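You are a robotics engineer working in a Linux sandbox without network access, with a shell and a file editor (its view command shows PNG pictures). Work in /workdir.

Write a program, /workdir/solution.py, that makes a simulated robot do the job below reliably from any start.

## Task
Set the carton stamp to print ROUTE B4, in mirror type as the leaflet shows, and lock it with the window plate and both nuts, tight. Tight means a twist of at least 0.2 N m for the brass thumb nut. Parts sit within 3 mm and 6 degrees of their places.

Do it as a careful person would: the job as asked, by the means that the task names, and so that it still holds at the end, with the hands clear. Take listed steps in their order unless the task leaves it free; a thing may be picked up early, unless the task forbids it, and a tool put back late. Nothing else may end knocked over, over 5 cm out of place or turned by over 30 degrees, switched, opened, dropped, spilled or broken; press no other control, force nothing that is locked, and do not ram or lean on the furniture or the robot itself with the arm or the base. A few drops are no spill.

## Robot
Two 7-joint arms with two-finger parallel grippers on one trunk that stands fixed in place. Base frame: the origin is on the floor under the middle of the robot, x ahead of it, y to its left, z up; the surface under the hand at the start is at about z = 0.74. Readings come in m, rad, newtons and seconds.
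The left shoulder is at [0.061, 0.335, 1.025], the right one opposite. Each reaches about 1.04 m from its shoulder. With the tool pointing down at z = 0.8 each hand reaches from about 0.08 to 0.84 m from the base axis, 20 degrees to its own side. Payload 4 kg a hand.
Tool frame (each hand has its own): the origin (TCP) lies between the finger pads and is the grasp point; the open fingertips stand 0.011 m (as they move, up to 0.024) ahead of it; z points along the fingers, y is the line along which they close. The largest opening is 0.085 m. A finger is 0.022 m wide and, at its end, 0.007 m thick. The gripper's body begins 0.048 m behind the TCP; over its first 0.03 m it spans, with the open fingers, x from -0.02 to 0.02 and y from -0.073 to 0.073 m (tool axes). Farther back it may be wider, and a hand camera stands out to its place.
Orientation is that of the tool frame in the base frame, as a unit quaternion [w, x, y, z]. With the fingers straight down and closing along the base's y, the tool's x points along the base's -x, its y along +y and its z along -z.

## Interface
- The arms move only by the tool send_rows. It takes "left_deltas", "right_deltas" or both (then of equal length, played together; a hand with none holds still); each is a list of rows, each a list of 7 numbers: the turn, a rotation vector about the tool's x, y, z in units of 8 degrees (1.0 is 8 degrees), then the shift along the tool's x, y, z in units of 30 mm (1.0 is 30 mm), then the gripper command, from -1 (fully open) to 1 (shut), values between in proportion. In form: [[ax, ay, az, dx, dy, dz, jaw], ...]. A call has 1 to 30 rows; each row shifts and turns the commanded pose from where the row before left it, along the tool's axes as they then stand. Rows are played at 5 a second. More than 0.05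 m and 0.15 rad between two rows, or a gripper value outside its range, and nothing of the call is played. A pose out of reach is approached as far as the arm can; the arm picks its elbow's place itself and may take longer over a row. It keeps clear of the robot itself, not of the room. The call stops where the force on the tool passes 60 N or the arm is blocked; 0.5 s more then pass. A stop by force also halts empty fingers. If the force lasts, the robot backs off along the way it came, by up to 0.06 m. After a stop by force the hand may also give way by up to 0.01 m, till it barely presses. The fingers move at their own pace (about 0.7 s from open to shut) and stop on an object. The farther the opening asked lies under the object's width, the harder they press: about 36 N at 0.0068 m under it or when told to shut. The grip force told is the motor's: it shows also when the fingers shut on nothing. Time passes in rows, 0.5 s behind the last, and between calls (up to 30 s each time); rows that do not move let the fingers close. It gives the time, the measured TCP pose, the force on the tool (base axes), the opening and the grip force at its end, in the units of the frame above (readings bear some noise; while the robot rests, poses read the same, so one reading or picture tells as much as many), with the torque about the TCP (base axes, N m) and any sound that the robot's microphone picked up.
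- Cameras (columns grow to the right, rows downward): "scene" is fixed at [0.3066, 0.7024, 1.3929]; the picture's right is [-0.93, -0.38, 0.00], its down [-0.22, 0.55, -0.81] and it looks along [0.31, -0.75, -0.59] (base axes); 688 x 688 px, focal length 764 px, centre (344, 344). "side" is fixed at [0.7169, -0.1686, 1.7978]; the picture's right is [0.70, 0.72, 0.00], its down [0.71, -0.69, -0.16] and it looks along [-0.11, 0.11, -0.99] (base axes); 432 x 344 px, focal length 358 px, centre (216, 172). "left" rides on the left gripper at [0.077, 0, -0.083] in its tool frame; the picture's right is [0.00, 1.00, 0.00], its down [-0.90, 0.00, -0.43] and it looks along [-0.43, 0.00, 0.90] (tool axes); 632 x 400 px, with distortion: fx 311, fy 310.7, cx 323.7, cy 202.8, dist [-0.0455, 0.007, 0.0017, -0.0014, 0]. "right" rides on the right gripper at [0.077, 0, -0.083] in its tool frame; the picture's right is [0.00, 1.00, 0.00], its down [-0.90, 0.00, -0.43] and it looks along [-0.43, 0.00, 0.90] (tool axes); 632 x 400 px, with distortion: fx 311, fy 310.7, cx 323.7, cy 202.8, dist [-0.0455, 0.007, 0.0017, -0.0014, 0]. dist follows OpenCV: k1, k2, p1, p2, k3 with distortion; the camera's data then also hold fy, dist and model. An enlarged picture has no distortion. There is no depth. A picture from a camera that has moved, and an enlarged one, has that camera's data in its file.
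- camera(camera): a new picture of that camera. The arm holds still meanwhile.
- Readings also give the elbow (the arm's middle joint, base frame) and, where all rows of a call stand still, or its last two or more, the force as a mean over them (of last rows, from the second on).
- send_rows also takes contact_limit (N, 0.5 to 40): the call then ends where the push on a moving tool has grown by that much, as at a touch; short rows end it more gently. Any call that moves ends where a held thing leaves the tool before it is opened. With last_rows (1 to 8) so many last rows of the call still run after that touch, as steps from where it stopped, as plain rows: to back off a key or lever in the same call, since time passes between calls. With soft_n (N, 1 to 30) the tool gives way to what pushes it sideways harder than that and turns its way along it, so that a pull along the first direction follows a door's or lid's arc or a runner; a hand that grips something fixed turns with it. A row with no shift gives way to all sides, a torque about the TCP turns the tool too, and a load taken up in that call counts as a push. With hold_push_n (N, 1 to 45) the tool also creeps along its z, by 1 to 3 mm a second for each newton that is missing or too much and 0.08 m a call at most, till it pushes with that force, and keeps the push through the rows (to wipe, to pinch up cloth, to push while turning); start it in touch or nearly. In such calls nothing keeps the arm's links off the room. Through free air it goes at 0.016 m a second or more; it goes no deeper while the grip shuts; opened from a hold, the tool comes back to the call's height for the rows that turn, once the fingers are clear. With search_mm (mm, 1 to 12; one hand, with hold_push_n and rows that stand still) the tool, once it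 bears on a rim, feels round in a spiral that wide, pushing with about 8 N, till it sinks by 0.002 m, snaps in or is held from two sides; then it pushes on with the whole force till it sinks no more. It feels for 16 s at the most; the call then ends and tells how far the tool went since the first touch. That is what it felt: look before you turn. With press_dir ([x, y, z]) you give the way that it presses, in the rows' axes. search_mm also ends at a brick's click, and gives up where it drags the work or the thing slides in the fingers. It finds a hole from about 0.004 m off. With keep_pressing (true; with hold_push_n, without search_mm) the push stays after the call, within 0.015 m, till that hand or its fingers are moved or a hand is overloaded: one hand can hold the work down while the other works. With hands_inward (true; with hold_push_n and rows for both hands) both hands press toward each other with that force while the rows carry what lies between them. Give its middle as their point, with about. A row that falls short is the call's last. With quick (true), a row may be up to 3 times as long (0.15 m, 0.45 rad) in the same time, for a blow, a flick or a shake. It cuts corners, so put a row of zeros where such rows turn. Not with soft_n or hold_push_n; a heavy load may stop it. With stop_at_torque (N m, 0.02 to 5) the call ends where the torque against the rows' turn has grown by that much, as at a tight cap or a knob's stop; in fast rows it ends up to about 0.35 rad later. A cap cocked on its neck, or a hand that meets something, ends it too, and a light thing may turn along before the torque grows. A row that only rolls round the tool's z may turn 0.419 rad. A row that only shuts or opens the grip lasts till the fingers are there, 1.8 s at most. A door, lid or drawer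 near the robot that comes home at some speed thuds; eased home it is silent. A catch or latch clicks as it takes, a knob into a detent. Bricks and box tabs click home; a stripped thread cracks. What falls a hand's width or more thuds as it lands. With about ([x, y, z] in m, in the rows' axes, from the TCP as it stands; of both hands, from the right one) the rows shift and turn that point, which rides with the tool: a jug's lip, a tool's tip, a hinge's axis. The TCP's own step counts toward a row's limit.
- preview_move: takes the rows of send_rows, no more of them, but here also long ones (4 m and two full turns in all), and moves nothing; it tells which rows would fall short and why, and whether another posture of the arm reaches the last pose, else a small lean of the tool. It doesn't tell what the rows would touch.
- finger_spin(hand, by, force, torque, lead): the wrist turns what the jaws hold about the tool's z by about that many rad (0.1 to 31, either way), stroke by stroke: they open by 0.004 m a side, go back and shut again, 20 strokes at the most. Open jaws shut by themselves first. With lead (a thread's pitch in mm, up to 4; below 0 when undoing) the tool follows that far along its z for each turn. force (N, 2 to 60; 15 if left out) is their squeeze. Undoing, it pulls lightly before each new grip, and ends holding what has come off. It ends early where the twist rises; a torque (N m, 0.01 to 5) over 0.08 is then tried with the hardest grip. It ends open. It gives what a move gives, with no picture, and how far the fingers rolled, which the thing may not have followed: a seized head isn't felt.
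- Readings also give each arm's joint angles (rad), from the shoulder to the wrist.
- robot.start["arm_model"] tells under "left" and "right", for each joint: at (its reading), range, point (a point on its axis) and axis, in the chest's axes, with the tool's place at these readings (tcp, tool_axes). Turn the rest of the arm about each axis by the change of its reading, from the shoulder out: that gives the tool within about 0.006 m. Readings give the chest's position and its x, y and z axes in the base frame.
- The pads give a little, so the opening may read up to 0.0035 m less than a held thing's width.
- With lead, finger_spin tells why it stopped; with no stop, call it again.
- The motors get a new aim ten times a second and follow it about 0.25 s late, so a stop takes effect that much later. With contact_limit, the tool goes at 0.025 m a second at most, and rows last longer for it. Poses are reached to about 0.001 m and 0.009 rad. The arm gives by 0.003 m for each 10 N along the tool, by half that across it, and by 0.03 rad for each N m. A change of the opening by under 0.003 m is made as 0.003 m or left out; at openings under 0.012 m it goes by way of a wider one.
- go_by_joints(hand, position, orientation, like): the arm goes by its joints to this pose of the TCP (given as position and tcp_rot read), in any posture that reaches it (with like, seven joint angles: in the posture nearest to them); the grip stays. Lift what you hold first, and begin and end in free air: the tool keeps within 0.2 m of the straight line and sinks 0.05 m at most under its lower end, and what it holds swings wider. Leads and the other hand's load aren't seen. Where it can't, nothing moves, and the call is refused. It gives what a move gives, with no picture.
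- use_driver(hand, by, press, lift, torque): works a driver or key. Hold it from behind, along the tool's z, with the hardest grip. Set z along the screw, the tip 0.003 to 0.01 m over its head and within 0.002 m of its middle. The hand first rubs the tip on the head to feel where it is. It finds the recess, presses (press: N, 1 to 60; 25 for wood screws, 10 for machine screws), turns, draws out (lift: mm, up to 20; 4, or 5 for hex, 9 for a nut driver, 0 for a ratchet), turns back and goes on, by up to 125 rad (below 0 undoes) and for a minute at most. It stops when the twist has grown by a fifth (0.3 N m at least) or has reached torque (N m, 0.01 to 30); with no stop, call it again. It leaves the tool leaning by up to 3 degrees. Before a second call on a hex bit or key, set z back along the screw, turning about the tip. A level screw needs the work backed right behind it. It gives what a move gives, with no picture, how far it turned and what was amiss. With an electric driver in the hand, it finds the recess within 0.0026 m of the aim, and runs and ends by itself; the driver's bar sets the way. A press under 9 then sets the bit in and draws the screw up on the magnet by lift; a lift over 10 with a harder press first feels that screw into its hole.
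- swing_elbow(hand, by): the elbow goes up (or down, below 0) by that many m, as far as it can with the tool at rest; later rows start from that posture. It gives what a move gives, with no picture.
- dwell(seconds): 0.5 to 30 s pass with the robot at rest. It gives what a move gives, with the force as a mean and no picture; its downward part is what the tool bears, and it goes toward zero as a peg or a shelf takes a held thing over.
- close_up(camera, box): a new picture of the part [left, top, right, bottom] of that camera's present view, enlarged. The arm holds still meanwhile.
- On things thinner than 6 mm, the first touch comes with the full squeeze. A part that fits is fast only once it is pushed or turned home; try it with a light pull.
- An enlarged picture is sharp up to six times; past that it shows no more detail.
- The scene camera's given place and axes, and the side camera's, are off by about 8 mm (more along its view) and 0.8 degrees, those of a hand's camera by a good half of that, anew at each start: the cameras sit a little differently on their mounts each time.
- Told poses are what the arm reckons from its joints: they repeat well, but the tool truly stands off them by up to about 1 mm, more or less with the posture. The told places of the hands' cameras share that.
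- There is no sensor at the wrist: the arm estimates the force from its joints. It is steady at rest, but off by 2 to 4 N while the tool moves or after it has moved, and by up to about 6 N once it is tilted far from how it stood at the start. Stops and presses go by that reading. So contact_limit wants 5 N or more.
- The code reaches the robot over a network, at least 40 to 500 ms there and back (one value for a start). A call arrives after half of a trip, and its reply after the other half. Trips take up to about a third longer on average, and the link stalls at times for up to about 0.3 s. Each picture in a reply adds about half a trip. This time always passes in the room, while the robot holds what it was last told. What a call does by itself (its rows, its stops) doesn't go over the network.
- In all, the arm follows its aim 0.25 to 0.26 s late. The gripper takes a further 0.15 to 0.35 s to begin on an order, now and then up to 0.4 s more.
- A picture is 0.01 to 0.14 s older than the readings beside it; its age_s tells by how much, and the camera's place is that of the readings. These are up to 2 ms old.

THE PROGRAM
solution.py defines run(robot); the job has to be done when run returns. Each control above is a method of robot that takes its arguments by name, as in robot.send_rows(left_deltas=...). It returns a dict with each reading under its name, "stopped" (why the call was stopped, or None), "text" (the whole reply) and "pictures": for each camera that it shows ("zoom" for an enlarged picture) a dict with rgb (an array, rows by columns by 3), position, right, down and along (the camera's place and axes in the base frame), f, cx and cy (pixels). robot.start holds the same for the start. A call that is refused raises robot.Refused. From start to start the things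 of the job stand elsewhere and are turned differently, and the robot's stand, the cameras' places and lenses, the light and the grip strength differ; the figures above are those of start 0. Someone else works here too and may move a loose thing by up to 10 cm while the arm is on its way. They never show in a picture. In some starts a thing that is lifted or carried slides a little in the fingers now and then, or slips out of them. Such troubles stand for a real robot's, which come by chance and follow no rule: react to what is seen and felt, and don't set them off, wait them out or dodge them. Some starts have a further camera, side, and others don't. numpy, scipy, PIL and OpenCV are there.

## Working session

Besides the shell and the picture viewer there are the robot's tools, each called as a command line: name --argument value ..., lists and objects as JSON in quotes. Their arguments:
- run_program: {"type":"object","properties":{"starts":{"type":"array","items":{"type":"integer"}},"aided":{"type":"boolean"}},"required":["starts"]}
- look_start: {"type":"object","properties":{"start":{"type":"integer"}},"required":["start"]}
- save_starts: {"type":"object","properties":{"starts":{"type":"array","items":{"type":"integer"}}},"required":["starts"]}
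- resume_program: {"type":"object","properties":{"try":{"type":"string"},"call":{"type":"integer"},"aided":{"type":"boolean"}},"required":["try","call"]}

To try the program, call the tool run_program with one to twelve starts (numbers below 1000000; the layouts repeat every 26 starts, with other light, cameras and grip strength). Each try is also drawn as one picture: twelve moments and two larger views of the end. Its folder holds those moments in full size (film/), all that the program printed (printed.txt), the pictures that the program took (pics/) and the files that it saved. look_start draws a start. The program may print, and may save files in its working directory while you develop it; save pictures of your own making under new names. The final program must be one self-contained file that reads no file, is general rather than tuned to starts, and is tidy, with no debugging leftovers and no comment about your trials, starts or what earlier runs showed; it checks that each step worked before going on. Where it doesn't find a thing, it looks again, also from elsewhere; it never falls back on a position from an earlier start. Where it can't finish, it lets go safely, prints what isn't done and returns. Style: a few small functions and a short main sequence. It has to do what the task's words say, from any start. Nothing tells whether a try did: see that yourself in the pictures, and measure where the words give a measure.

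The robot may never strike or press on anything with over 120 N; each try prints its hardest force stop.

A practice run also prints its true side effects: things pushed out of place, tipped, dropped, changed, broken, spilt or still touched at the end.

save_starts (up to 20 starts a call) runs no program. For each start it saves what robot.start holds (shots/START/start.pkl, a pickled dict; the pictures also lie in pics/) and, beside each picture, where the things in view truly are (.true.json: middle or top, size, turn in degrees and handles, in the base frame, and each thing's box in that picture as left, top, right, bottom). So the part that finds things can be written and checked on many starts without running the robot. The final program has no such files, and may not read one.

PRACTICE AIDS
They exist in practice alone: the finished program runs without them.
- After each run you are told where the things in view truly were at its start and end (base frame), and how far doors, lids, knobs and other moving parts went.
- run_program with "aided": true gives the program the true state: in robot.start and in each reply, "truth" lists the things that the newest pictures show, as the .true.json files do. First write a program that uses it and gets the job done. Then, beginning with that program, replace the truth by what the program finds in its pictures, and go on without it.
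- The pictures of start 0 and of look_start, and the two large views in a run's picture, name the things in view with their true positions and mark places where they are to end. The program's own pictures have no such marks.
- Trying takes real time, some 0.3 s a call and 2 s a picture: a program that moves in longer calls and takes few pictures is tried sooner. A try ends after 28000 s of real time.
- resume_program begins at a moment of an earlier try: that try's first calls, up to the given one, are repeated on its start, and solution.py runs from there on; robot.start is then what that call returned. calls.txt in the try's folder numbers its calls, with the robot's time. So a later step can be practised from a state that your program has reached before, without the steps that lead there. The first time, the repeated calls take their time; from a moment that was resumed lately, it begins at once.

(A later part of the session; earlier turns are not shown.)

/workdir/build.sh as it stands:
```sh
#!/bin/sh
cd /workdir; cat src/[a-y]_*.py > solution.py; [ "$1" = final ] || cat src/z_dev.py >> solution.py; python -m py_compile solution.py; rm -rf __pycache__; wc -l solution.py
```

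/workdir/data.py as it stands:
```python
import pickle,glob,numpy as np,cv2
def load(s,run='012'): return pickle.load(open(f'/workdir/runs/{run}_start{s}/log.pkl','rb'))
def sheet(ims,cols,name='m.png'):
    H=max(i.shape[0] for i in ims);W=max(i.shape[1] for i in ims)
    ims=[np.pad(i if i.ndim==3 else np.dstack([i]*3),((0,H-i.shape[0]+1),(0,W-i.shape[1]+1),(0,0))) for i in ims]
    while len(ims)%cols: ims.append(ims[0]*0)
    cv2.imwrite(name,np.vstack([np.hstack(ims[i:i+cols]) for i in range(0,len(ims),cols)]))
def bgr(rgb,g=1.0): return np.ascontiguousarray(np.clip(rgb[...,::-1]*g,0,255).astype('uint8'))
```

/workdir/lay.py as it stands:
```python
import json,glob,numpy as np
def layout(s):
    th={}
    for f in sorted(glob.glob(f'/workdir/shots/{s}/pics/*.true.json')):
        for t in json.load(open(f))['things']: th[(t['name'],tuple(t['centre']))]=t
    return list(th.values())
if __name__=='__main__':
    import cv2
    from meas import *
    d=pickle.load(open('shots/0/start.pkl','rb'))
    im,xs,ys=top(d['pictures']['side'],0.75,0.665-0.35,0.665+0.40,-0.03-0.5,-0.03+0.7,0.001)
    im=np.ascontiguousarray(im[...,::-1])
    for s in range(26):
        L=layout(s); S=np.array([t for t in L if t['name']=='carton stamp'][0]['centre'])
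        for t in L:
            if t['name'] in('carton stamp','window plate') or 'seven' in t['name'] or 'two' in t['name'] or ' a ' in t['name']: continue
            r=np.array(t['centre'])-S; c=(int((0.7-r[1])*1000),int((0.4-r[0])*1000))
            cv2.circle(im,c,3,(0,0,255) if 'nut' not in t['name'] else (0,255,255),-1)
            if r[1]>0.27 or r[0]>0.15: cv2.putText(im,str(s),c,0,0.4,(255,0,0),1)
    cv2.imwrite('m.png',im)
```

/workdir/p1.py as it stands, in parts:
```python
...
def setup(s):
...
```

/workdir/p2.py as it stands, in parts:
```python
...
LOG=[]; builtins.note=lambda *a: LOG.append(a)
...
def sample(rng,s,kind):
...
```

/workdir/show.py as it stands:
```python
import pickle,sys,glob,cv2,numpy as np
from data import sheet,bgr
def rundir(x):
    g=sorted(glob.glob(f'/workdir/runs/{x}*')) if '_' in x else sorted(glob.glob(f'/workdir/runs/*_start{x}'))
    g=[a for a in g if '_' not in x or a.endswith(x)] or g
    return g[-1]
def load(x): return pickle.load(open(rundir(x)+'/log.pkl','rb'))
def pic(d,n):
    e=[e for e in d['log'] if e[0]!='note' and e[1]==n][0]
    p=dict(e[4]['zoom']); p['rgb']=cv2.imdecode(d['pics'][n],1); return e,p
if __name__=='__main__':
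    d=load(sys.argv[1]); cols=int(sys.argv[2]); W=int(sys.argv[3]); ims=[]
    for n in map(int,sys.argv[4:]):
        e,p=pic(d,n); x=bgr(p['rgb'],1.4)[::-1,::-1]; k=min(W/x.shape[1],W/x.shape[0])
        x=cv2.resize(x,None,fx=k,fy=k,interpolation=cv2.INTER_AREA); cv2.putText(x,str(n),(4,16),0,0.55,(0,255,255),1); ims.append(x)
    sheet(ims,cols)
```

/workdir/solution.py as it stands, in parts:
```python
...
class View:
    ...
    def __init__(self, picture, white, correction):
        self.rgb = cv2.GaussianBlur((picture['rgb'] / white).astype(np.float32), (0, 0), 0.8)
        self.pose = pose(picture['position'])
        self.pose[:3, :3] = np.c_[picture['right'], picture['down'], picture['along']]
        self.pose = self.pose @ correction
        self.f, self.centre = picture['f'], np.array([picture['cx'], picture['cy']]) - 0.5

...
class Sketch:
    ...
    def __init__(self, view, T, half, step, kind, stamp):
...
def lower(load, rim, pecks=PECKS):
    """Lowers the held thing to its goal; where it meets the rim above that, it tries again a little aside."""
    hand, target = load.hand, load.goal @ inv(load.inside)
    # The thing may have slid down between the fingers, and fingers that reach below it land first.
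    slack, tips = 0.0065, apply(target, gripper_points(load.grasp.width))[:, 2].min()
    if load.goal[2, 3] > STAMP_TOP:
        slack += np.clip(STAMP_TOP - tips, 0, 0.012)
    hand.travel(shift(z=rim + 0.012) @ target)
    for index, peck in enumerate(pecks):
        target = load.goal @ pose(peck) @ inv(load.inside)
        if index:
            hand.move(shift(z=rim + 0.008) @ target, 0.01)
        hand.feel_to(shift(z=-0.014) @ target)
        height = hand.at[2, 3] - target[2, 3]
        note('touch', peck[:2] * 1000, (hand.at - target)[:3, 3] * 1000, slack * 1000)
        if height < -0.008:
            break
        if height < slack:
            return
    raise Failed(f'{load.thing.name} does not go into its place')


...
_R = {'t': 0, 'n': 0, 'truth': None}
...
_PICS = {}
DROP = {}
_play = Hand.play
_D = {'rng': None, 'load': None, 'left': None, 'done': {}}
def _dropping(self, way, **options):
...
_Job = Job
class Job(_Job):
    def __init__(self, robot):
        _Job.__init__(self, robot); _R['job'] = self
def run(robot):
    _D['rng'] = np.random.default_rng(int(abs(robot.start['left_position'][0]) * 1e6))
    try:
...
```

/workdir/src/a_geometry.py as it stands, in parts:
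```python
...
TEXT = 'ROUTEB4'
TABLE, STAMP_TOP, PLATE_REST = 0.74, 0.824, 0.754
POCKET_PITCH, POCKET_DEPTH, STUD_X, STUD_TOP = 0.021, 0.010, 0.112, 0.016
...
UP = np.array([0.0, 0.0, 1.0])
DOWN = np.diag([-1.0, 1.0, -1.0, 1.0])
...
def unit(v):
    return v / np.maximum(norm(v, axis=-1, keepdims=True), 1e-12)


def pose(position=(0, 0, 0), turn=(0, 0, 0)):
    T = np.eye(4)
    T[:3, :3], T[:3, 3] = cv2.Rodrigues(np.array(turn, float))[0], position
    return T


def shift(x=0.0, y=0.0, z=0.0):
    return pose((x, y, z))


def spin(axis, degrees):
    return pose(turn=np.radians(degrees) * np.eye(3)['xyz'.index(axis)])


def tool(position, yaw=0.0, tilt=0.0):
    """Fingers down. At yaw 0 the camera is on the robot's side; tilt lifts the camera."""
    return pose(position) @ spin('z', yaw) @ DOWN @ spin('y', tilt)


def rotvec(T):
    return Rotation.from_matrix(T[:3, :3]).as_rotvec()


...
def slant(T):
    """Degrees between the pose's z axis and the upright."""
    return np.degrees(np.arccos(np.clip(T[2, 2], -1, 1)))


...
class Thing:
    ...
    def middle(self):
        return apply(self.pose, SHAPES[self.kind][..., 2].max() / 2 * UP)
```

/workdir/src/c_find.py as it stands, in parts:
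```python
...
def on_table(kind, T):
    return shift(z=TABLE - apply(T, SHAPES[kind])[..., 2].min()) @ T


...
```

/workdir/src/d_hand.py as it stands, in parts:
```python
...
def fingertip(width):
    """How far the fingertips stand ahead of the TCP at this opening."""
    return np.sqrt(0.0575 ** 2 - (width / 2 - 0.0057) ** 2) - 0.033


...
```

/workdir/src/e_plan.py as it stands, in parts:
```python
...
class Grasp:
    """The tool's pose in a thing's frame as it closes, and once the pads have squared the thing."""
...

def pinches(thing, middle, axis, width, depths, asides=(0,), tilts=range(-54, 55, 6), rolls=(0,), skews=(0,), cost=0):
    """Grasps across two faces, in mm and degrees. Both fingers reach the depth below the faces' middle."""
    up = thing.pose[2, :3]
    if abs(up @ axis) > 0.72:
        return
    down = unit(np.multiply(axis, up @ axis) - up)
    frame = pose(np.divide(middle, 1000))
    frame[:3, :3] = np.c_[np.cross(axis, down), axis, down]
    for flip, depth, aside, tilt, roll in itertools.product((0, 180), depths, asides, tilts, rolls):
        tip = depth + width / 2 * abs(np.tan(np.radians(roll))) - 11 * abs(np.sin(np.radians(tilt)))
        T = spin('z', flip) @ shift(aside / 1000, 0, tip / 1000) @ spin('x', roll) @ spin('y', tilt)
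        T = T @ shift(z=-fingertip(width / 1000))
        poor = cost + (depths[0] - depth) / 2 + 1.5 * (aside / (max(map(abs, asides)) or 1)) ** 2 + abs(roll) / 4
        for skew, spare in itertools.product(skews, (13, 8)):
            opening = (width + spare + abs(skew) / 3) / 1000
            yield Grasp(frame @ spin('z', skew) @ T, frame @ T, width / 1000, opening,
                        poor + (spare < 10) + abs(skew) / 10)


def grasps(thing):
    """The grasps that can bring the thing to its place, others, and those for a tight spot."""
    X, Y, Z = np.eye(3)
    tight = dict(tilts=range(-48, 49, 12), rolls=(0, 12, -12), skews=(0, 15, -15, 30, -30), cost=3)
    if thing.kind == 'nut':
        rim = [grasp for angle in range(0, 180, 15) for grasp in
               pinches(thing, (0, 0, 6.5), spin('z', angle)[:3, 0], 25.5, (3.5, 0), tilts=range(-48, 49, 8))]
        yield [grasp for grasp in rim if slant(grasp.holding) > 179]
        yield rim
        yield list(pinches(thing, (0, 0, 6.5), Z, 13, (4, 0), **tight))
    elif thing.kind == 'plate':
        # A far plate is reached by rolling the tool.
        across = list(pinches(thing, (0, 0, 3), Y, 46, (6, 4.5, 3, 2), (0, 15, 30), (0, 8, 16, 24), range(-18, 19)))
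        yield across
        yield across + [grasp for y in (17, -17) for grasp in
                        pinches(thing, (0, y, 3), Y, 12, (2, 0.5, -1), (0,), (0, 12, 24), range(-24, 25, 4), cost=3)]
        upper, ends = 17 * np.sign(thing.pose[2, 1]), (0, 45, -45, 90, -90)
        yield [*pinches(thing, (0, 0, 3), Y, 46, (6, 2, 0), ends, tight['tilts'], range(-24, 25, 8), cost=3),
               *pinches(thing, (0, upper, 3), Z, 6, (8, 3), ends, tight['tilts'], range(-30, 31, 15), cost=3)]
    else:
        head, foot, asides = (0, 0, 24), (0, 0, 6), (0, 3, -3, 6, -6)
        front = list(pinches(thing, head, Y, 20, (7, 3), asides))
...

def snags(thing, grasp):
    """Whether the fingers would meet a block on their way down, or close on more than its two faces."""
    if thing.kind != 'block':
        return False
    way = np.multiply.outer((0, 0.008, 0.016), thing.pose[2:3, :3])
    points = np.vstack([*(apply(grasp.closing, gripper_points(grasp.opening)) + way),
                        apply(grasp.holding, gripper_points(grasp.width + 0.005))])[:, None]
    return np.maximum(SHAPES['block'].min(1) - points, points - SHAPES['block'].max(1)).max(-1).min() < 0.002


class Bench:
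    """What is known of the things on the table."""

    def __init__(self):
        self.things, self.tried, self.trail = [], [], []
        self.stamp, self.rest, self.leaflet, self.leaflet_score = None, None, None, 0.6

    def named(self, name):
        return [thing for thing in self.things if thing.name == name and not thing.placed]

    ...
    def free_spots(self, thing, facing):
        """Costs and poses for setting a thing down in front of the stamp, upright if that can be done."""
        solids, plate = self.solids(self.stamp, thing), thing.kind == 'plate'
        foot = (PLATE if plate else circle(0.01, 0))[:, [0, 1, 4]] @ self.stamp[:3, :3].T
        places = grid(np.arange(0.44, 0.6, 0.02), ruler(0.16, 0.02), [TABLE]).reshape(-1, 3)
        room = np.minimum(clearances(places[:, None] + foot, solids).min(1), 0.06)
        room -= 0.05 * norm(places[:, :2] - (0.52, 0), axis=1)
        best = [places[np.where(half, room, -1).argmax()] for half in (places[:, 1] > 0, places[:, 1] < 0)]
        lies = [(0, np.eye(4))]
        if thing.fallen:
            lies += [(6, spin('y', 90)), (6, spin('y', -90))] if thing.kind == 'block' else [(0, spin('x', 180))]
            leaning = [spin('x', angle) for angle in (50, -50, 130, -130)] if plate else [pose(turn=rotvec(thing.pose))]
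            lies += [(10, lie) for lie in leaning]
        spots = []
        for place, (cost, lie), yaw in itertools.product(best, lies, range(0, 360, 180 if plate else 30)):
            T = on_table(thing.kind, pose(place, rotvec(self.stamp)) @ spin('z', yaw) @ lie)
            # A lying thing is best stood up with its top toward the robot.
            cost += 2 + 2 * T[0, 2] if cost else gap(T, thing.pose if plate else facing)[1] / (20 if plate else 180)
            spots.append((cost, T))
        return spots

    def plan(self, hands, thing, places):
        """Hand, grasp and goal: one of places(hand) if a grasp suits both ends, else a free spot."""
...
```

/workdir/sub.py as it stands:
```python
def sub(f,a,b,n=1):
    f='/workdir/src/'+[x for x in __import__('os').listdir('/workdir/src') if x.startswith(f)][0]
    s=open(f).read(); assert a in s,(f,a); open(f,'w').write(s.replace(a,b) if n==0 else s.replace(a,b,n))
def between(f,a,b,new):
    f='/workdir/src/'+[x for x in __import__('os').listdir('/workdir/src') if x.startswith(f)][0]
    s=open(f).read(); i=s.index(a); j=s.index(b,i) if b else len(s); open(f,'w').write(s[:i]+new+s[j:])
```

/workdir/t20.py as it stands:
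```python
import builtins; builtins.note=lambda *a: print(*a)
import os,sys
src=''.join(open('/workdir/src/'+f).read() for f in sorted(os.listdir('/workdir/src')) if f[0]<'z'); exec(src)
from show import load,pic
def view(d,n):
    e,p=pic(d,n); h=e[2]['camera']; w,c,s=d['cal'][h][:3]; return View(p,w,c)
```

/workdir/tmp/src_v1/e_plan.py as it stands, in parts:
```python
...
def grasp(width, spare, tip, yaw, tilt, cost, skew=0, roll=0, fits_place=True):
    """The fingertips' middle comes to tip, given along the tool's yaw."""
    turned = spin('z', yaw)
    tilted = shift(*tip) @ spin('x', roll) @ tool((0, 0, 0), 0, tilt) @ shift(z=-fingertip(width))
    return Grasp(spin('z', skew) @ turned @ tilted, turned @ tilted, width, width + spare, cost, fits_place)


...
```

```bash
cd /workdir; python - <<'E'
from sub import *
between('e','def pinches(','def snags(','''def pinches(thing, middle, axis, width, depths, asides=(0,), tilts=range(-54, 55, 6), rolls=(0,), skews=(0,), cost=0):
    """Grasps across two faces, in mm and degrees. Both fingers reach the depth below the faces' middle."""
    up = thing.pose[2, :3]
    if abs(up @ axis) > 0.72:
        return
    down = unit(np.multiply(axis, up @ axis) - up)
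    frame = pose(np.divide(middle, 1000))
    frame[:3, :3] = np.c_[np.cross(axis, down), axis, down]
    # A nut is too small to be caught by the corner of a tilted finger.
    corner = 0 if thing.kind == 'nut' else 11
    for flip, depth, aside, tilt, roll in itertools.product((0, 180), depths, asides, tilts, rolls):
        tip = depth + width / 2 * abs(np.tan(np.radians(roll))) - corner * abs(np.sin(np.radians(tilt)))
        T = spin('z', flip) @ shift(aside / 1000, 0, tip / 1000) @ spin('x', roll) @ spin('y', tilt)
        T = T @ shift(z=-fingertip(width / 1000))
        poor = cost + (depths[0] - depth) / 2 + 1.5 * (aside / (max(map(abs, asides)) or 1)) ** 2 + abs(roll) / 4
        for skew, spare in itertools.product(skews, (13, 8)):
            opening = (width + spare + abs(skew) / 3) / 1000
            yield Grasp(frame @ spin('z', skew) @ T, frame @ T, width / 1000, opening,
                        poor + (spare < 10) + abs(skew) / 10)


def grasps(thing):
    """The grasps that can bring the thing to its place, others, and those for a tight spot."""
    X, Y, Z = np.eye(3)
    tight = dict(tilts=range(-48, 49, 12), rolls=(0, 12, -12), skews=(0, 15, -15, 30, -30), cost=3)
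    if thing.kind == 'nut':
        head, axes = (0, 0, 8), [spin('z', angle)[:3, 0] for angle in range(0, 180, 15)]
        yield [grasp for axis in axes for grasp in pinches(thing, head, axis, 25.5, (5, 1.5), tilts=(0,))]
        yield [grasp for axis in axes for grasp in
               pinches(thing, head, axis, 25.5, (5, 2, 0, -1.5), tilts=range(-60, 61, 6))]
        yield list(pinches(thing, (0, 0, 6.5), Z, 13, (4, 0), **tight))
    elif thing.kind == 'plate':
        # A far plate is reached by rolling the tool.
        across = list(pinches(thing, (0, 0, 3), Y, 46, (6, 4.5, 3, 2), (0, 15, 30), (0, 8, 16, 24), range(-18, 19)))
        yield across

        def rails(asides, tilts, rolls):
            return [grasp for y in (17, -17) for grasp in
                    pinches(thing, (0, y, 3), Y, 12, (2, 0.5, -1), asides, tilts, rolls, cost=3)]

        yield across + rails((0,), (0, 12, 24), range(-24, 25, 4))
        upper, ends = 17 * np.sign(thing.pose[2, 1]), (0, 45, -45, 90, -90)
        yield [*rails((0, 30, -30), (16, 24, 32, 40), range(-16, 17, 2)),
               *pinches(thing, (0, 0, 3), Y, 46, (6, 2, 0), ends, tight['tilts'], range(-24, 25, 8), cost=3),
               *pinches(thing, (0, upper, 3), Z, 6, (8, 3), ends, tight['tilts'], range(-30, 31, 15), cost=3)]
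    else:
        head, foot, asides = (0, 0, 24), (0, 0, 6), (0, 3, -3, 6, -6)
        front = list(pinches(thing, head, Y, 20, (7, 3), asides))
        yield [grasp for grasp in front if slant(grasp.holding) > 148]
        faces = [(head, X, 18), (head, Y, 20), (foot, Y, 30), ((0, 0, 18), Z, 36)]
        yield front + [*pinches(thing, *faces[0], (7, 3), asides), *pinches(thing, *faces[0], (7, 3), skews=(15, -15)),
                       *(grasp for face in faces[2:] for grasp in pinches(thing, *face, (6, 3, 0), cost=2))]
        yield [grasp for face in faces for grasp in pinches(thing, *face, (4, -1), asides[:3], **tight)]


''')
sub('e','''class Bench:
''','''# Other ways than upright to set a fallen thing down, with their costs. A leaning thing drops flat.
MAKESHIFTS = {'block': [(8, spin('y', 90)), (8, spin('y', -90))],
              'nut': [(1, spin('x', 30)), (1, spin('x', -30)), (8, spin('x', 90)), (8, spin('x', -90))],
              'plate': [(0, spin('x', 180))] + [(10, spin('x', angle)) for angle in (50, -50, 130, -130)]}


class Bench:
''')
between('e',"            lies += [(6, spin('y', 90))","        spots = []","""            lies += MAKESHIFTS[thing.kind] + ([] if plate else [(14, pose(turn=rotvec(thing.pose)))])
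""")
E
cat > p3.py <<'E'
from p2 import *
np.set_printoptions(precision=3,suppress=True)
for seed in range(12):
    rng=np.random.default_rng(seed); c=sample(rng,seed%26,'nut')
    if not c: continue
    hands,b,th,goals,room=c
    th.pose=on_table('nut',shift(*th.pose[:2,3])@spin('x',180)) ; th.fallen=True; out=''
    for k in range(5):
        t0=time.time()
        try: l=b.plan(hands,th,lambda h:goals)
        except Failed: out+=' FAIL'; break
        out+=' [%s c%.0f tilt %.0f/%.0f ->%.0f gc%.1f %.0fs]'%(l.hand.name[0],LOG[-1][4],LOG[-1][6],slant(l.goal@l.grasp.holding@DOWN),slant(l.goal),l.grasp.cost,time.time()-t0)
        if l.final: break
        th.pose=l.goal
        if slant(th.pose)<40: th.pose=shift(*th.pose[:2,3],TABLE); th.fallen=False
        else: th.pose=th.pose@pose(turn=np.arctan2(-th.pose[2,0],th.pose[2,1])*UP)
    print(seed,'room %.0f'%(room*1000),out,flush=True)
E
python p3.py & 
cat > p4.py <<'E'
from p2 import *
for s in (15,2,3,17):
  for dx,tl in ((0.064,0),(0.065,0),(0.067,0),(0.067,-10),(0.070,0),(0.073,0)):
    hands,b=setup(s)
    for i,c in enumerate(TEXT):
        for t in b.named(c): t.pose=b.stamp@shift((3-i)*POCKET_PITCH,0,-0.01); t.placed=True
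    th=b.named('plate')[0]; th.pose=on_table('plate',b.stamp@shift(0,dx)@spin('x',tl)); th.fallen=tl!=0; t0=time.time()
    try: l=b.plan(hands,th,lambda h:[b.stamp@shift(z=0.002)]); print(s,b.stamp[0,3],dx,tl,'cost %.0f w %.3f slant %.0f'%LOG[-1][4:7],'%.0fs'%(time.time()-t0),flush=True)
    except Failed: print(s,b.stamp[0,3],dx,tl,'FAIL','%.0fs'%(time.time()-t0),flush=True)
E
python p4.py > b.txt; wait; cat b.txt
```

```text
0 room 50  [r c24 tilt 0/0 ->180 gc1.5 11s] [r c24 tilt 0/0 ->180 gc1.5 13s] [r c24 tilt 0/0 ->180 gc1.5 13s] [r c24 tilt 0/0 ->180 gc1.5 13s] [r c24 tilt 0/0 ->180 gc1.5 13s]
1 room 92  [r c24 tilt 0/0 ->180 gc1.5 13s] [r c24 tilt 0/0 ->180 gc1.5 14s] [r c24 tilt 0/0 ->180 gc1.5 15s] [r c24 tilt 0/0 ->180 gc1.5 16s] [r c24 tilt 0/0 ->180 gc1.5 15s]
2 room 15  [l c24 tilt 12/12 ->180 gc1.5 6s] [r c24 tilt 0/0 ->180 gc1.5 14s] [l c24 tilt 0/0 ->180 gc1.5 14s] [l c24 tilt 0/0 ->180 gc1.5 15s] [l c24 tilt 0/0 ->180 gc1.5 15s]
3 room 132  [l c24 tilt 0/0 ->180 gc1.5 7s] [l c24 tilt 0/0 ->180 gc1.5 15s] [l c24 tilt 0/0 ->180 gc1.5 15s] [l c24 tilt 0/0 ->180 gc1.5 13s] [l c24 tilt 0/0 ->180 gc1.5 13s]
4 room 44  [l c24 tilt 0/0 ->180 gc1.5 10s] [l c24 tilt 0/0 ->180 gc1.5 13s] [l c24 tilt 0/0 ->180 gc1.5 14s] [l c24 tilt 0/0 ->180 gc1.5 14s] [l c24 tilt 0/0 ->180 gc1.5 13s]
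5 room 39  [r c24 tilt 0/0 ->180 gc1.5 10s] [r c24 tilt 0/0 ->180 gc1.5 12s] [r c24 tilt 0/0 ->180 gc1.5 12s] [r c24 tilt 0/0 ->180 gc1.5 12s] [r c24 tilt 0/0 ->180 gc1.5 13s]
6 room 15  [r c24 tilt 0/0 ->180 gc1.5 5s] [r c24 tilt 0/0 ->180 gc1.5 13s] [l c24 tilt 0/0 ->180 gc1.5 13s] [l c24 tilt 0/0 ->180 gc1.5 13s] [l c24 tilt 0/0 ->180 gc1.5 13s]
7 room 91  [l c24 tilt 0/0 ->180 gc1.5 12s] [l c24 tilt 0/0 ->180 gc1.5 13s] [l c24 tilt 0/0 ->180 gc1.5 13s] [l c24 tilt 0/0 ->180 gc1.5 13s] [l c24 tilt 0/0 ->180 gc1.5 13s]
8 room 44  [l c24 tilt 0/0 ->180 gc1.5 12s] [l c24 tilt 0/0 ->180 gc1.5 13s] [l c24 tilt 0/0 ->180 gc1.5 13s] [l c24 tilt 0/0 ->180 gc1.5 14s] [l c24 tilt 0/0 ->180 gc1.5 14s]
Still running in the background as job /tmp/bash_jobs.1000/c92f86706ffc (pid 5531).
```

```bash
cd /workdir; kill -- -$(cat /tmp/bash_jobs.1000/c92f86706ffc/pid); cat b.txt
```

```text
15 0.665 0.064 0 cost 23 w 0.012 slant 24 8s
15 0.665 0.065 0 cost 22 w 0.012 slant 24 8s
15 0.665 0.067 0 cost 19 w 0.012 slant 16 7s
15 0.665 0.067 -10 cost 29 w 0.012 slant 33 7s
15 0.665 0.07 0 cost 18 w 0.012 slant 16 7s
15 0.665 0.073 0 cost 18 w 0.012 slant 24 7s
2 0.665 0.064 0 cost 20 w 0.012 slant 16 7s
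2 0.665 0.065 0 cost 19 w 0.012 slant 16 7s
2 0.665 0.067 0 cost 17 w 0.012 slant 16 7s
2 0.665 0.067 -10 cost 19 w 0.012 slant 12 2s
2 0.665 0.07 0 cost 16 w 0.012 slant 12 4s
2 0.665 0.073 0 cost 14 w 0.012 slant 12 4s
3 0.665 0.064 0 cost 20 w 0.012 slant 16 8s
3 0.665 0.065 0 cost 20 w 0.012 slant 16 7s
3 0.665 0.067 0 cost 18 w 0.012 slant 16 7s
3 0.665 0.067 -10 cost 19 w 0.012 slant 12 3s
3 0.665 0.07 0 cost 17 w 0.012 slant 12 5s
3 0.665 0.073 0 cost 15 w 0.012 slant 12 5s
17 0.715 0.064 0 FAIL 6s
17 0.715 0.065 0 FAIL 6s
17 0.715 0.067 0 FAIL 6s
17 0.715 0.067 -10 FAIL 4s
17 0.715 0.07 0 FAIL 6s
17 0.715 0.073 0 FAIL 6s
```

```bash
cd /workdir; python - <<'E'
from sub import *
sub('e',"[(8, spin('y', 90)), (8, spin('y', -90))]","[(11, spin('y', 90)), (11, spin('y', -90))]")
sub('e',"(8, spin('x', 90)), (8, spin('x', -90))]","(12, spin('x', 90)), (12, spin('x', -90))]")
sub('e',"[(14, pose(turn=rotvec(thing.pose)))]","[(30, pose(turn=rotvec(thing.pose)))]")
E
sed -i 's/for seed in range(12)/for seed in range(int(sys.argv[1]),int(sys.argv[2]))/' p3.py
(timeout 400 python p3.py 0 4 > a.txt &); timeout 400 python p3.py 4 8; sleep 10; cat a.txt
```

```text
4 room 44  [l c29 tilt 24/66 ->90 gc2.5 11s] [l c11 tilt 30/30 ->30 gc0.0 5s] [r c3 tilt 0/0 ->0 gc0.0 0s]
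5 room 39  [l c38 tilt 30/60 ->90 gc3.2 11s] [l c12 tilt 30/30 ->30 gc0.0 5s] [r c0 tilt 0/0 ->0 gc0.0 0s]
6 room 15  [r c40 tilt 0/0 ->180 gc1.5 5s] [r c30 tilt 30/60 ->90 gc3.2 15s] [r c12 tilt 18/42 ->30 gc0.0 6s] [r c0 tilt 0/0 ->0 gc0.0 0s]
7 room 91  [r c29 tilt 24/66 ->90 gc2.5 14s] [l c12 tilt 12/48 ->30 gc0.0 6s] [r c0 tilt 0/0 ->0 gc0.0 0s]
0 room 50  [l c34 tilt 30/60 ->90 gc3.2 12s] [l c12 tilt 30/30 ->30 gc0.0 5s] [r c0 tilt 0/0 ->0 gc0.0 0s]
1 room 92  [l c29 tilt 24/66 ->90 gc2.5 13s] [l c11 tilt 30/30 ->30 gc0.0 5s] [r c3 tilt 0/0 ->0 gc0.0 0s]
2 room 15  [l c40 tilt 12/12 ->180 gc1.5 5s] [l c34 tilt 30/60 ->90 gc3.2 15s] [l c12 tilt 30/30 ->30 gc0.0 5s] [r c0 tilt 0/0 ->0 gc0.0 0s]
3 room 132  [l c34 tilt 30/60 ->90 gc3.2 7s] [l c12 tilt 30/30 ->30 gc0.0 5s] [r c0 tilt 0/0 ->0 gc0.0 0s]
```

```bash
cd /workdir; python - <<'E'
from sub import *
sub('f','if height < -0.008:','if height < -0.006:')
sub('z',"""        _Job.__init__(self, robot); _R['job'] = self
""","""        _Job.__init__(self, robot); _R['job'] = self
        for name in SKIP: setattr(self, name, lambda *a: None)
""")
sub('z',"DROP = {}\n","DROP = {}\nSKIP = ()\n")
E
./build.sh; echo "
DROP = dict(plate=2,nut=5); SKIP=('set_type','tidy_up')" >> solution.py
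```

```text
1414 solution.py
```

run_program --starts '[18,19]' --aided true

```text
start 18: the program ran to its end; ended at 589 s after 225 calls; force stops 0; side effects: none; picture: runs/020_start18/film.png
truly, at the start (base frame, m): letter r block middle [0.451, 0.255, 0.758], turned 129.0 degrees; letter o block middle [0.745, -0.321, 0.758], turned 32.0 degrees; letter u block middle [0.763, -0.217, 0.758], turned -148.0 degrees; letter t block middle [0.584, 0.367, 0.758], turned -175.0 degrees; letter e block middle [0.554, 0.035, 0.758], turned 155.0 degrees; letter b block middle [0.616, 0.318, 0.758], turned 141.0 degrees; figure four block middle [0.564, -0.082, 0.758], turned 32.0 degrees; window plate middle [0.795, 0.02, 0.757], turned -90.0 degrees; brass thumb nut middle [0.578, 0.188, 0.746], turned 54.0 degrees; brass thumb nut middle [0.742, -0.147, 0.746], turned 129.0 degrees; carton stamp middle [0.665, 0.02, 0.795], turned -90.0 degrees; figure seven block middle [0.635, -0.24, 0.758], turned -95.0 degrees
truly, at the end (base frame, m): 
Stopped: no hand can get at nut. Not done: tightening the nuts, tidying up.

start 19: the program ran to its end; ended at 420 s after 185 calls; force stops 0; side effects: none; picture: runs/020_start19/film.png
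truly, at the start (base frame, m): letter r block middle [0.664, 0.343, 0.758], turned -71.0 degrees; letter o block middle [0.491, -0.092, 0.758], turned -122.0 degrees; letter u block middle [0.741, -0.304, 0.758], turned -27.0 degrees; letter t block middle [0.573, 0.039, 0.758], turned -169.0 degrees; letter e block middle [0.754, -0.223, 0.758], turned -32.0 degrees; letter b block middle [0.816, 0.32, 0.758], turned 98.0 degrees; figure four block middle [0.523, -0.247, 0.758], turned 123.0 degrees; window plate middle [0.794, 0.025, 0.757], turned -89.0 degrees; brass thumb nut middle [0.563, -0.088, 0.746], turned 60.0 degrees; brass thumb nut middle [0.505, 0.144, 0.746], turned -88.0 degrees; carton stamp middle [0.665, 0.02, 0.795], turned -90.0 degrees; figure two block middle [0.675, 0.22, 0.758], turned -96.0 degrees; figure seven block middle [0.635, -0.24, 0.758], turned -95.0 degrees; letter a block middle [0.755, 0.22, 0.758], turned -88.0 degrees
truly, at the end (base frame, m): letter r block middle [0.664, 0.343, 0.758], turned -71.0 degrees; letter o block middle [0.491, -0.092, 0.758], turned -122.0 degrees; letter u block middle [0.741, -0.304, 0.758], turned -27.0 degrees; letter t block middle [0.573, 0.039, 0.758], turned -169.0 degrees; letter e block middle [0.754, -0.223, 0.758], turned -32.0 degrees; letter b block middle [0.816, 0.32, 0.758], turned 98.0 degrees; figure four block middle [0.523, -0.247, 0.758], turned 123.0 degrees; window plate middle [0.874, 0.024, 0.761], turned -88.0 degrees; brass thumb nut middle [0.563, -0.088, 0.746], turned 60.0 degrees; brass thumb nut middle [0.505, 0.144, 0.746], turned -88.0 degrees; black thumb nut middle [0.575, 0.532, 0.746], turned 90.0 degrees; figure seven block middle [0.635, -0.24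, 0.758], turned -95.0 degrees; black thumb nut middle [0.575, 0.59, 0.746], turned 90.0 degrees; black thumb nut middle [0.633, 0.532, 0.746], turned 90.0 degrees; black thumb nut middle [0.633, 0.59, 0.746], turned 90.0 degrees; figure two block middle [0.675, 0.22, 0.758], turned -96.0 degrees
Stopped: plate is not in sight. Not done: laying the plate, tightening the nuts, tidying up.
```

```bash
cd /workdir; cat > dv.sh <<'E'
#!/bin/sh
# dv.sh RUN [from-pattern]
grep -v -E " set |follow| nut 0\.[0-9]+ [01]| label " /workdir/runs/$1/dev.txt | sed -n "/${2:-.}/,\$p" | cut -c1-${3:-130}
E
chmod +x dv.sh; ./dv.sh 020_start18; echo; ./dv.sh 020_start19
```

```text
#56 t103 plan plate left True 3.826 0.046 18.3 0 [0.797 0.019 0.757]
#61 t117 seen plate (0.001282 0.3068)
#65 t126 gripped plate 0.0464 [ 0.9  0.3 -0.2]
#68 t132 INJECTED plate
#68 t132 LOST plate [0.662 0.026 0.93 ]
#72 t141 strays plate ([ 0.825 -0.057  0.757] [0.784 0.099 0.757])
#78 t160 stray plate 0.9404 [0.805 0.02  0.752] 9.579
#78 t160 fallen plate 1.497 [0.804 0.021 0.757] 0
#78 t160 plan plate left True 4.399 0.046 24.31 0 [0.804 0.021 0.757]
#82 t177 seen plate (0.0007693 0.8469)
#86 t186 gripped plate 0.0464 [-0.4  0.9  0. ]
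#88 t192 INJECTED plate
#88 t192 LOST plate [0.804 0.016 0.93 ]
#92 t201 strays plate ([0.776 0.096 0.757] [ 0.822 -0.061  0.757])
#100 t226 stray plate 0.9632 [0.797 0.017 0.757] 9.354
#100 t226 fallen plate 1.237 [0.798 0.017 0.757] 0
#100 t226 plan plate left True 4.947 0.046 24.49 0 [0.798 0.017 0.757]
#105 t246 seen plate (0.002142 0.2768)
#109 t255 gripped plate 0.0464 [-0.8 -1.2 -0.2]
#113 t265 touch [0. 0.] [ 0.1 -0.3  4.3] 12.3
#121 t286 height -2.036
#121 t286 plan nut right True 0.3979 0.0255 0 0 [ 0.743 -0.149  0.746]
#126 t292 seen nut (0.001709 0)
#130 t302 gripped nut 0.0257 [ 0.3  0.4 -0. ]
#133 t309 INJECTED nut
#133 t309 LOST nut [ 0.665 -0.093  0.931]
#134 t311 plan nut left False 6.01 0.0255 0 0 [0.58  0.187 0.746]
#140 t322 seen nut (0.001387 0)
#144 t332 gripped nut 0.0257 [-0.   0.4 -0.7]
#148 t344 touch [0. 0.] [ 0.8  0.5 -0. ] 6.5
#150 t349 plan nut right True 4.787e-06 0.0255 0 0 [ 0.46  -0.02   0.746]
#156 t360 seen nut (0.001351 0.03382)
#160 t370 gripped nut 0.0259 [0.3 0.6 0.1]
#162 t374 INJECTED nut
#162 t374 LOST nut [ 0.46  -0.019  0.93 ]
#168 t381 strays nut ([ 0.699 -0.104  0.808])
#168 t381 plan nut right True 0.001297 0.0255 0 0 [ 0.464 -0.009  0.746]
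#173 t390 seen nut (0.0003152 0)
#177 t400 gripped nut 0.0251 [-0.2 -0.2 -0.4]
#179 t403 INJECTED nut
#179 t403 LOST nut [ 0.465 -0.009  0.93 ]
#185 t410 strays nut ([ 0.699 -0.104  0.807])
#193 t436 stray nut 0.3642 [ 0.698 -0.106  0.819] 95.73
#193 t436 fallen nut 1.437 [ 0.698 -0.106  0.819] 95.73
#193 t436 FAILED no hand can get at nut
#196 t458 strays nut ([ 0.699 -0.104  0.807])
#203 t479 stray nut 0.3676 [ 0.698 -0.106  0.819] 97.11
#203 t479 fallen nut 1.392 [ 0.698 -0.106  0.819] 97.11
#203 t479 FAILED no hand can get at nut
#206 t501 strays nut ([ 0.699 -0.104  0.808])
#213 t523 stray nut 0.3734 [ 0.698 -0.106  0.82 ] 95.12
#213 t523 fallen nut 1.445 [ 0.698 -0.106  0.82 ] 95.12
#213 t523 FAILED no hand can get at nut
#217 t549 strays nut ([ 0.699 -0.104  0.807])
#224 t570 stray nut 0.3658 [ 0.699 -0.106  0.82 ] 94.78
#224 t570 fallen nut 1.451 [ 0.699 -0.106  0.82 ] 94.78
#224 t570 FAILED no hand can get at nut

#54 t108 plan plate left True 3.028 0.046 17.84 0 [0.794 0.025 0.757]
#59 t121 seen plate (0.0005734 0.009203)
#63 t131 gripped plate 0.0464 [0.2 0.6 0.6]
#65 t134 INJECTED plate
#65 t134 LOST plate [0.792 0.032 0.91 ]
#70 t144 strays plate ([ 0.804 -0.055  0.757] [0.808 0.105 0.757])
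#76 t162 stray plate 0.9833 [0.807 0.026 0.757] 169.4
#76 t162 fallen plate 1.419 [0.807 0.022 0.757] 0
#76 t162 plan plate left True 4.684 0.046 25.54 0 [0.807 0.022 0.757]
#81 t181 seen plate (0.002665 0.04753)
#85 t191 gripped plate 0.0464 [ 0.2 -0.3  0.7]
#87 t195 INJECTED plate
#87 t195 LOST plate [0.804 0.033 0.931]
#91 t203 strays plate ()
#93 t206 strays plate ()
#96 t215 strays plate ()
#98 t218 strays plate ()
#101 t227 strays plate ()
#103 t230 strays plate ()
#105 t234 strays plate ()
#108 t243 strays plate ()
#110 t246 strays plate ()
#112 t249 strays plate ()
#112 t249 FAILED plate is not in sight
#115 t258 strays plate ()
#117 t261 strays plate ()
#120 t270 strays plate ()
#122 t273 strays plate ()
#125 t282 strays plate ()
#127 t286 strays plate ()
#129 t289 strays plate ()
#132 t298 strays plate ()
#134 t302 strays plate ()
#136 t305 strays plate ()
#136 t305 FAILED plate is not in sight
#139 t314 strays plate ()
#141 t316 strays plate ()
#144 t326 strays plate ()
#146 t329 strays plate ()
#149 t338 strays plate ()
#151 t341 strays plate ()
#153 t344 strays plate ()
#156 t353 strays plate ()
#158 t357 strays plate ()
#160 t360 strays plate ()
#160 t360 FAILED plate is not in sight
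#163 t369 strays plate ()
#165 t372 strays plate ()
#168 t381 strays plate ()
#170 t384 strays plate ()
#173 t393 strays plate ()
#175 t396 strays plate ()
#177 t400 strays plate ()
#180 t409 strays plate ()
#182 t412 strays plate ()
#184 t415 strays plate ()
#184 t415 FAILED plate is not in sight
```

```bash
cd /workdir; python - <<'E'
import cv2,numpy as np
from show import *
from data import sheet,bgr
ims=[]
for r,ns in (('020_start18',(189,191,193)),('020_start19',(91,96,103))):
    d=load(r)
    for n in ns:
        try: e,p=pic(d,n)
        except Exception: print('no',n); continue
        x=bgr(p['rgb'],1.4)[::-1,::-1]; k=440/x.shape[1]; ims.append(cv2.resize(x,None,fx=k,fy=k,interpolation=cv2.INTER_AREA))
sheet(ims,3)
E
```

```text
(no output)
```

View /workdir/m.png

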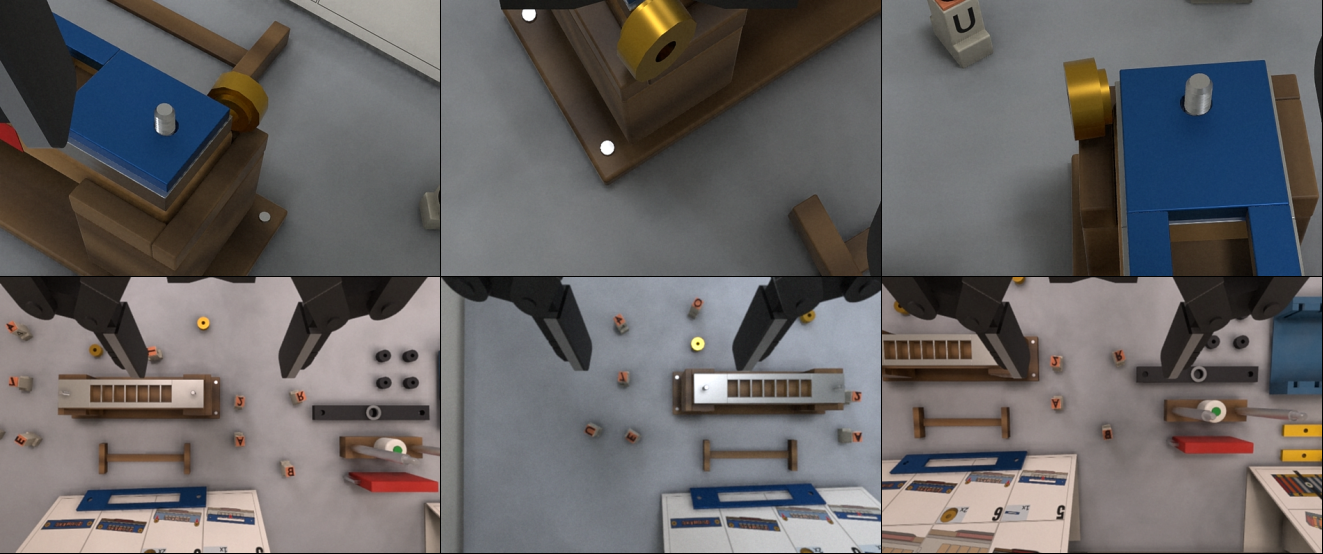

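```bash
cd /workdir; python - <<'E'
from sub import *
sub('e',"""        yield list(pinches(thing, (0, 0, 6.5), Z, 13, (4, 0), **tight))
""","""        yield [*pinches(thing, head, X, 25.5, (4, 1), (0, 6, -6), **tight),
               *pinches(thing, (0, 0, 6.5), Z, 13, (4, 0), **tight)]
""")
E
./build.sh
```

```text
1415 solution.py
```

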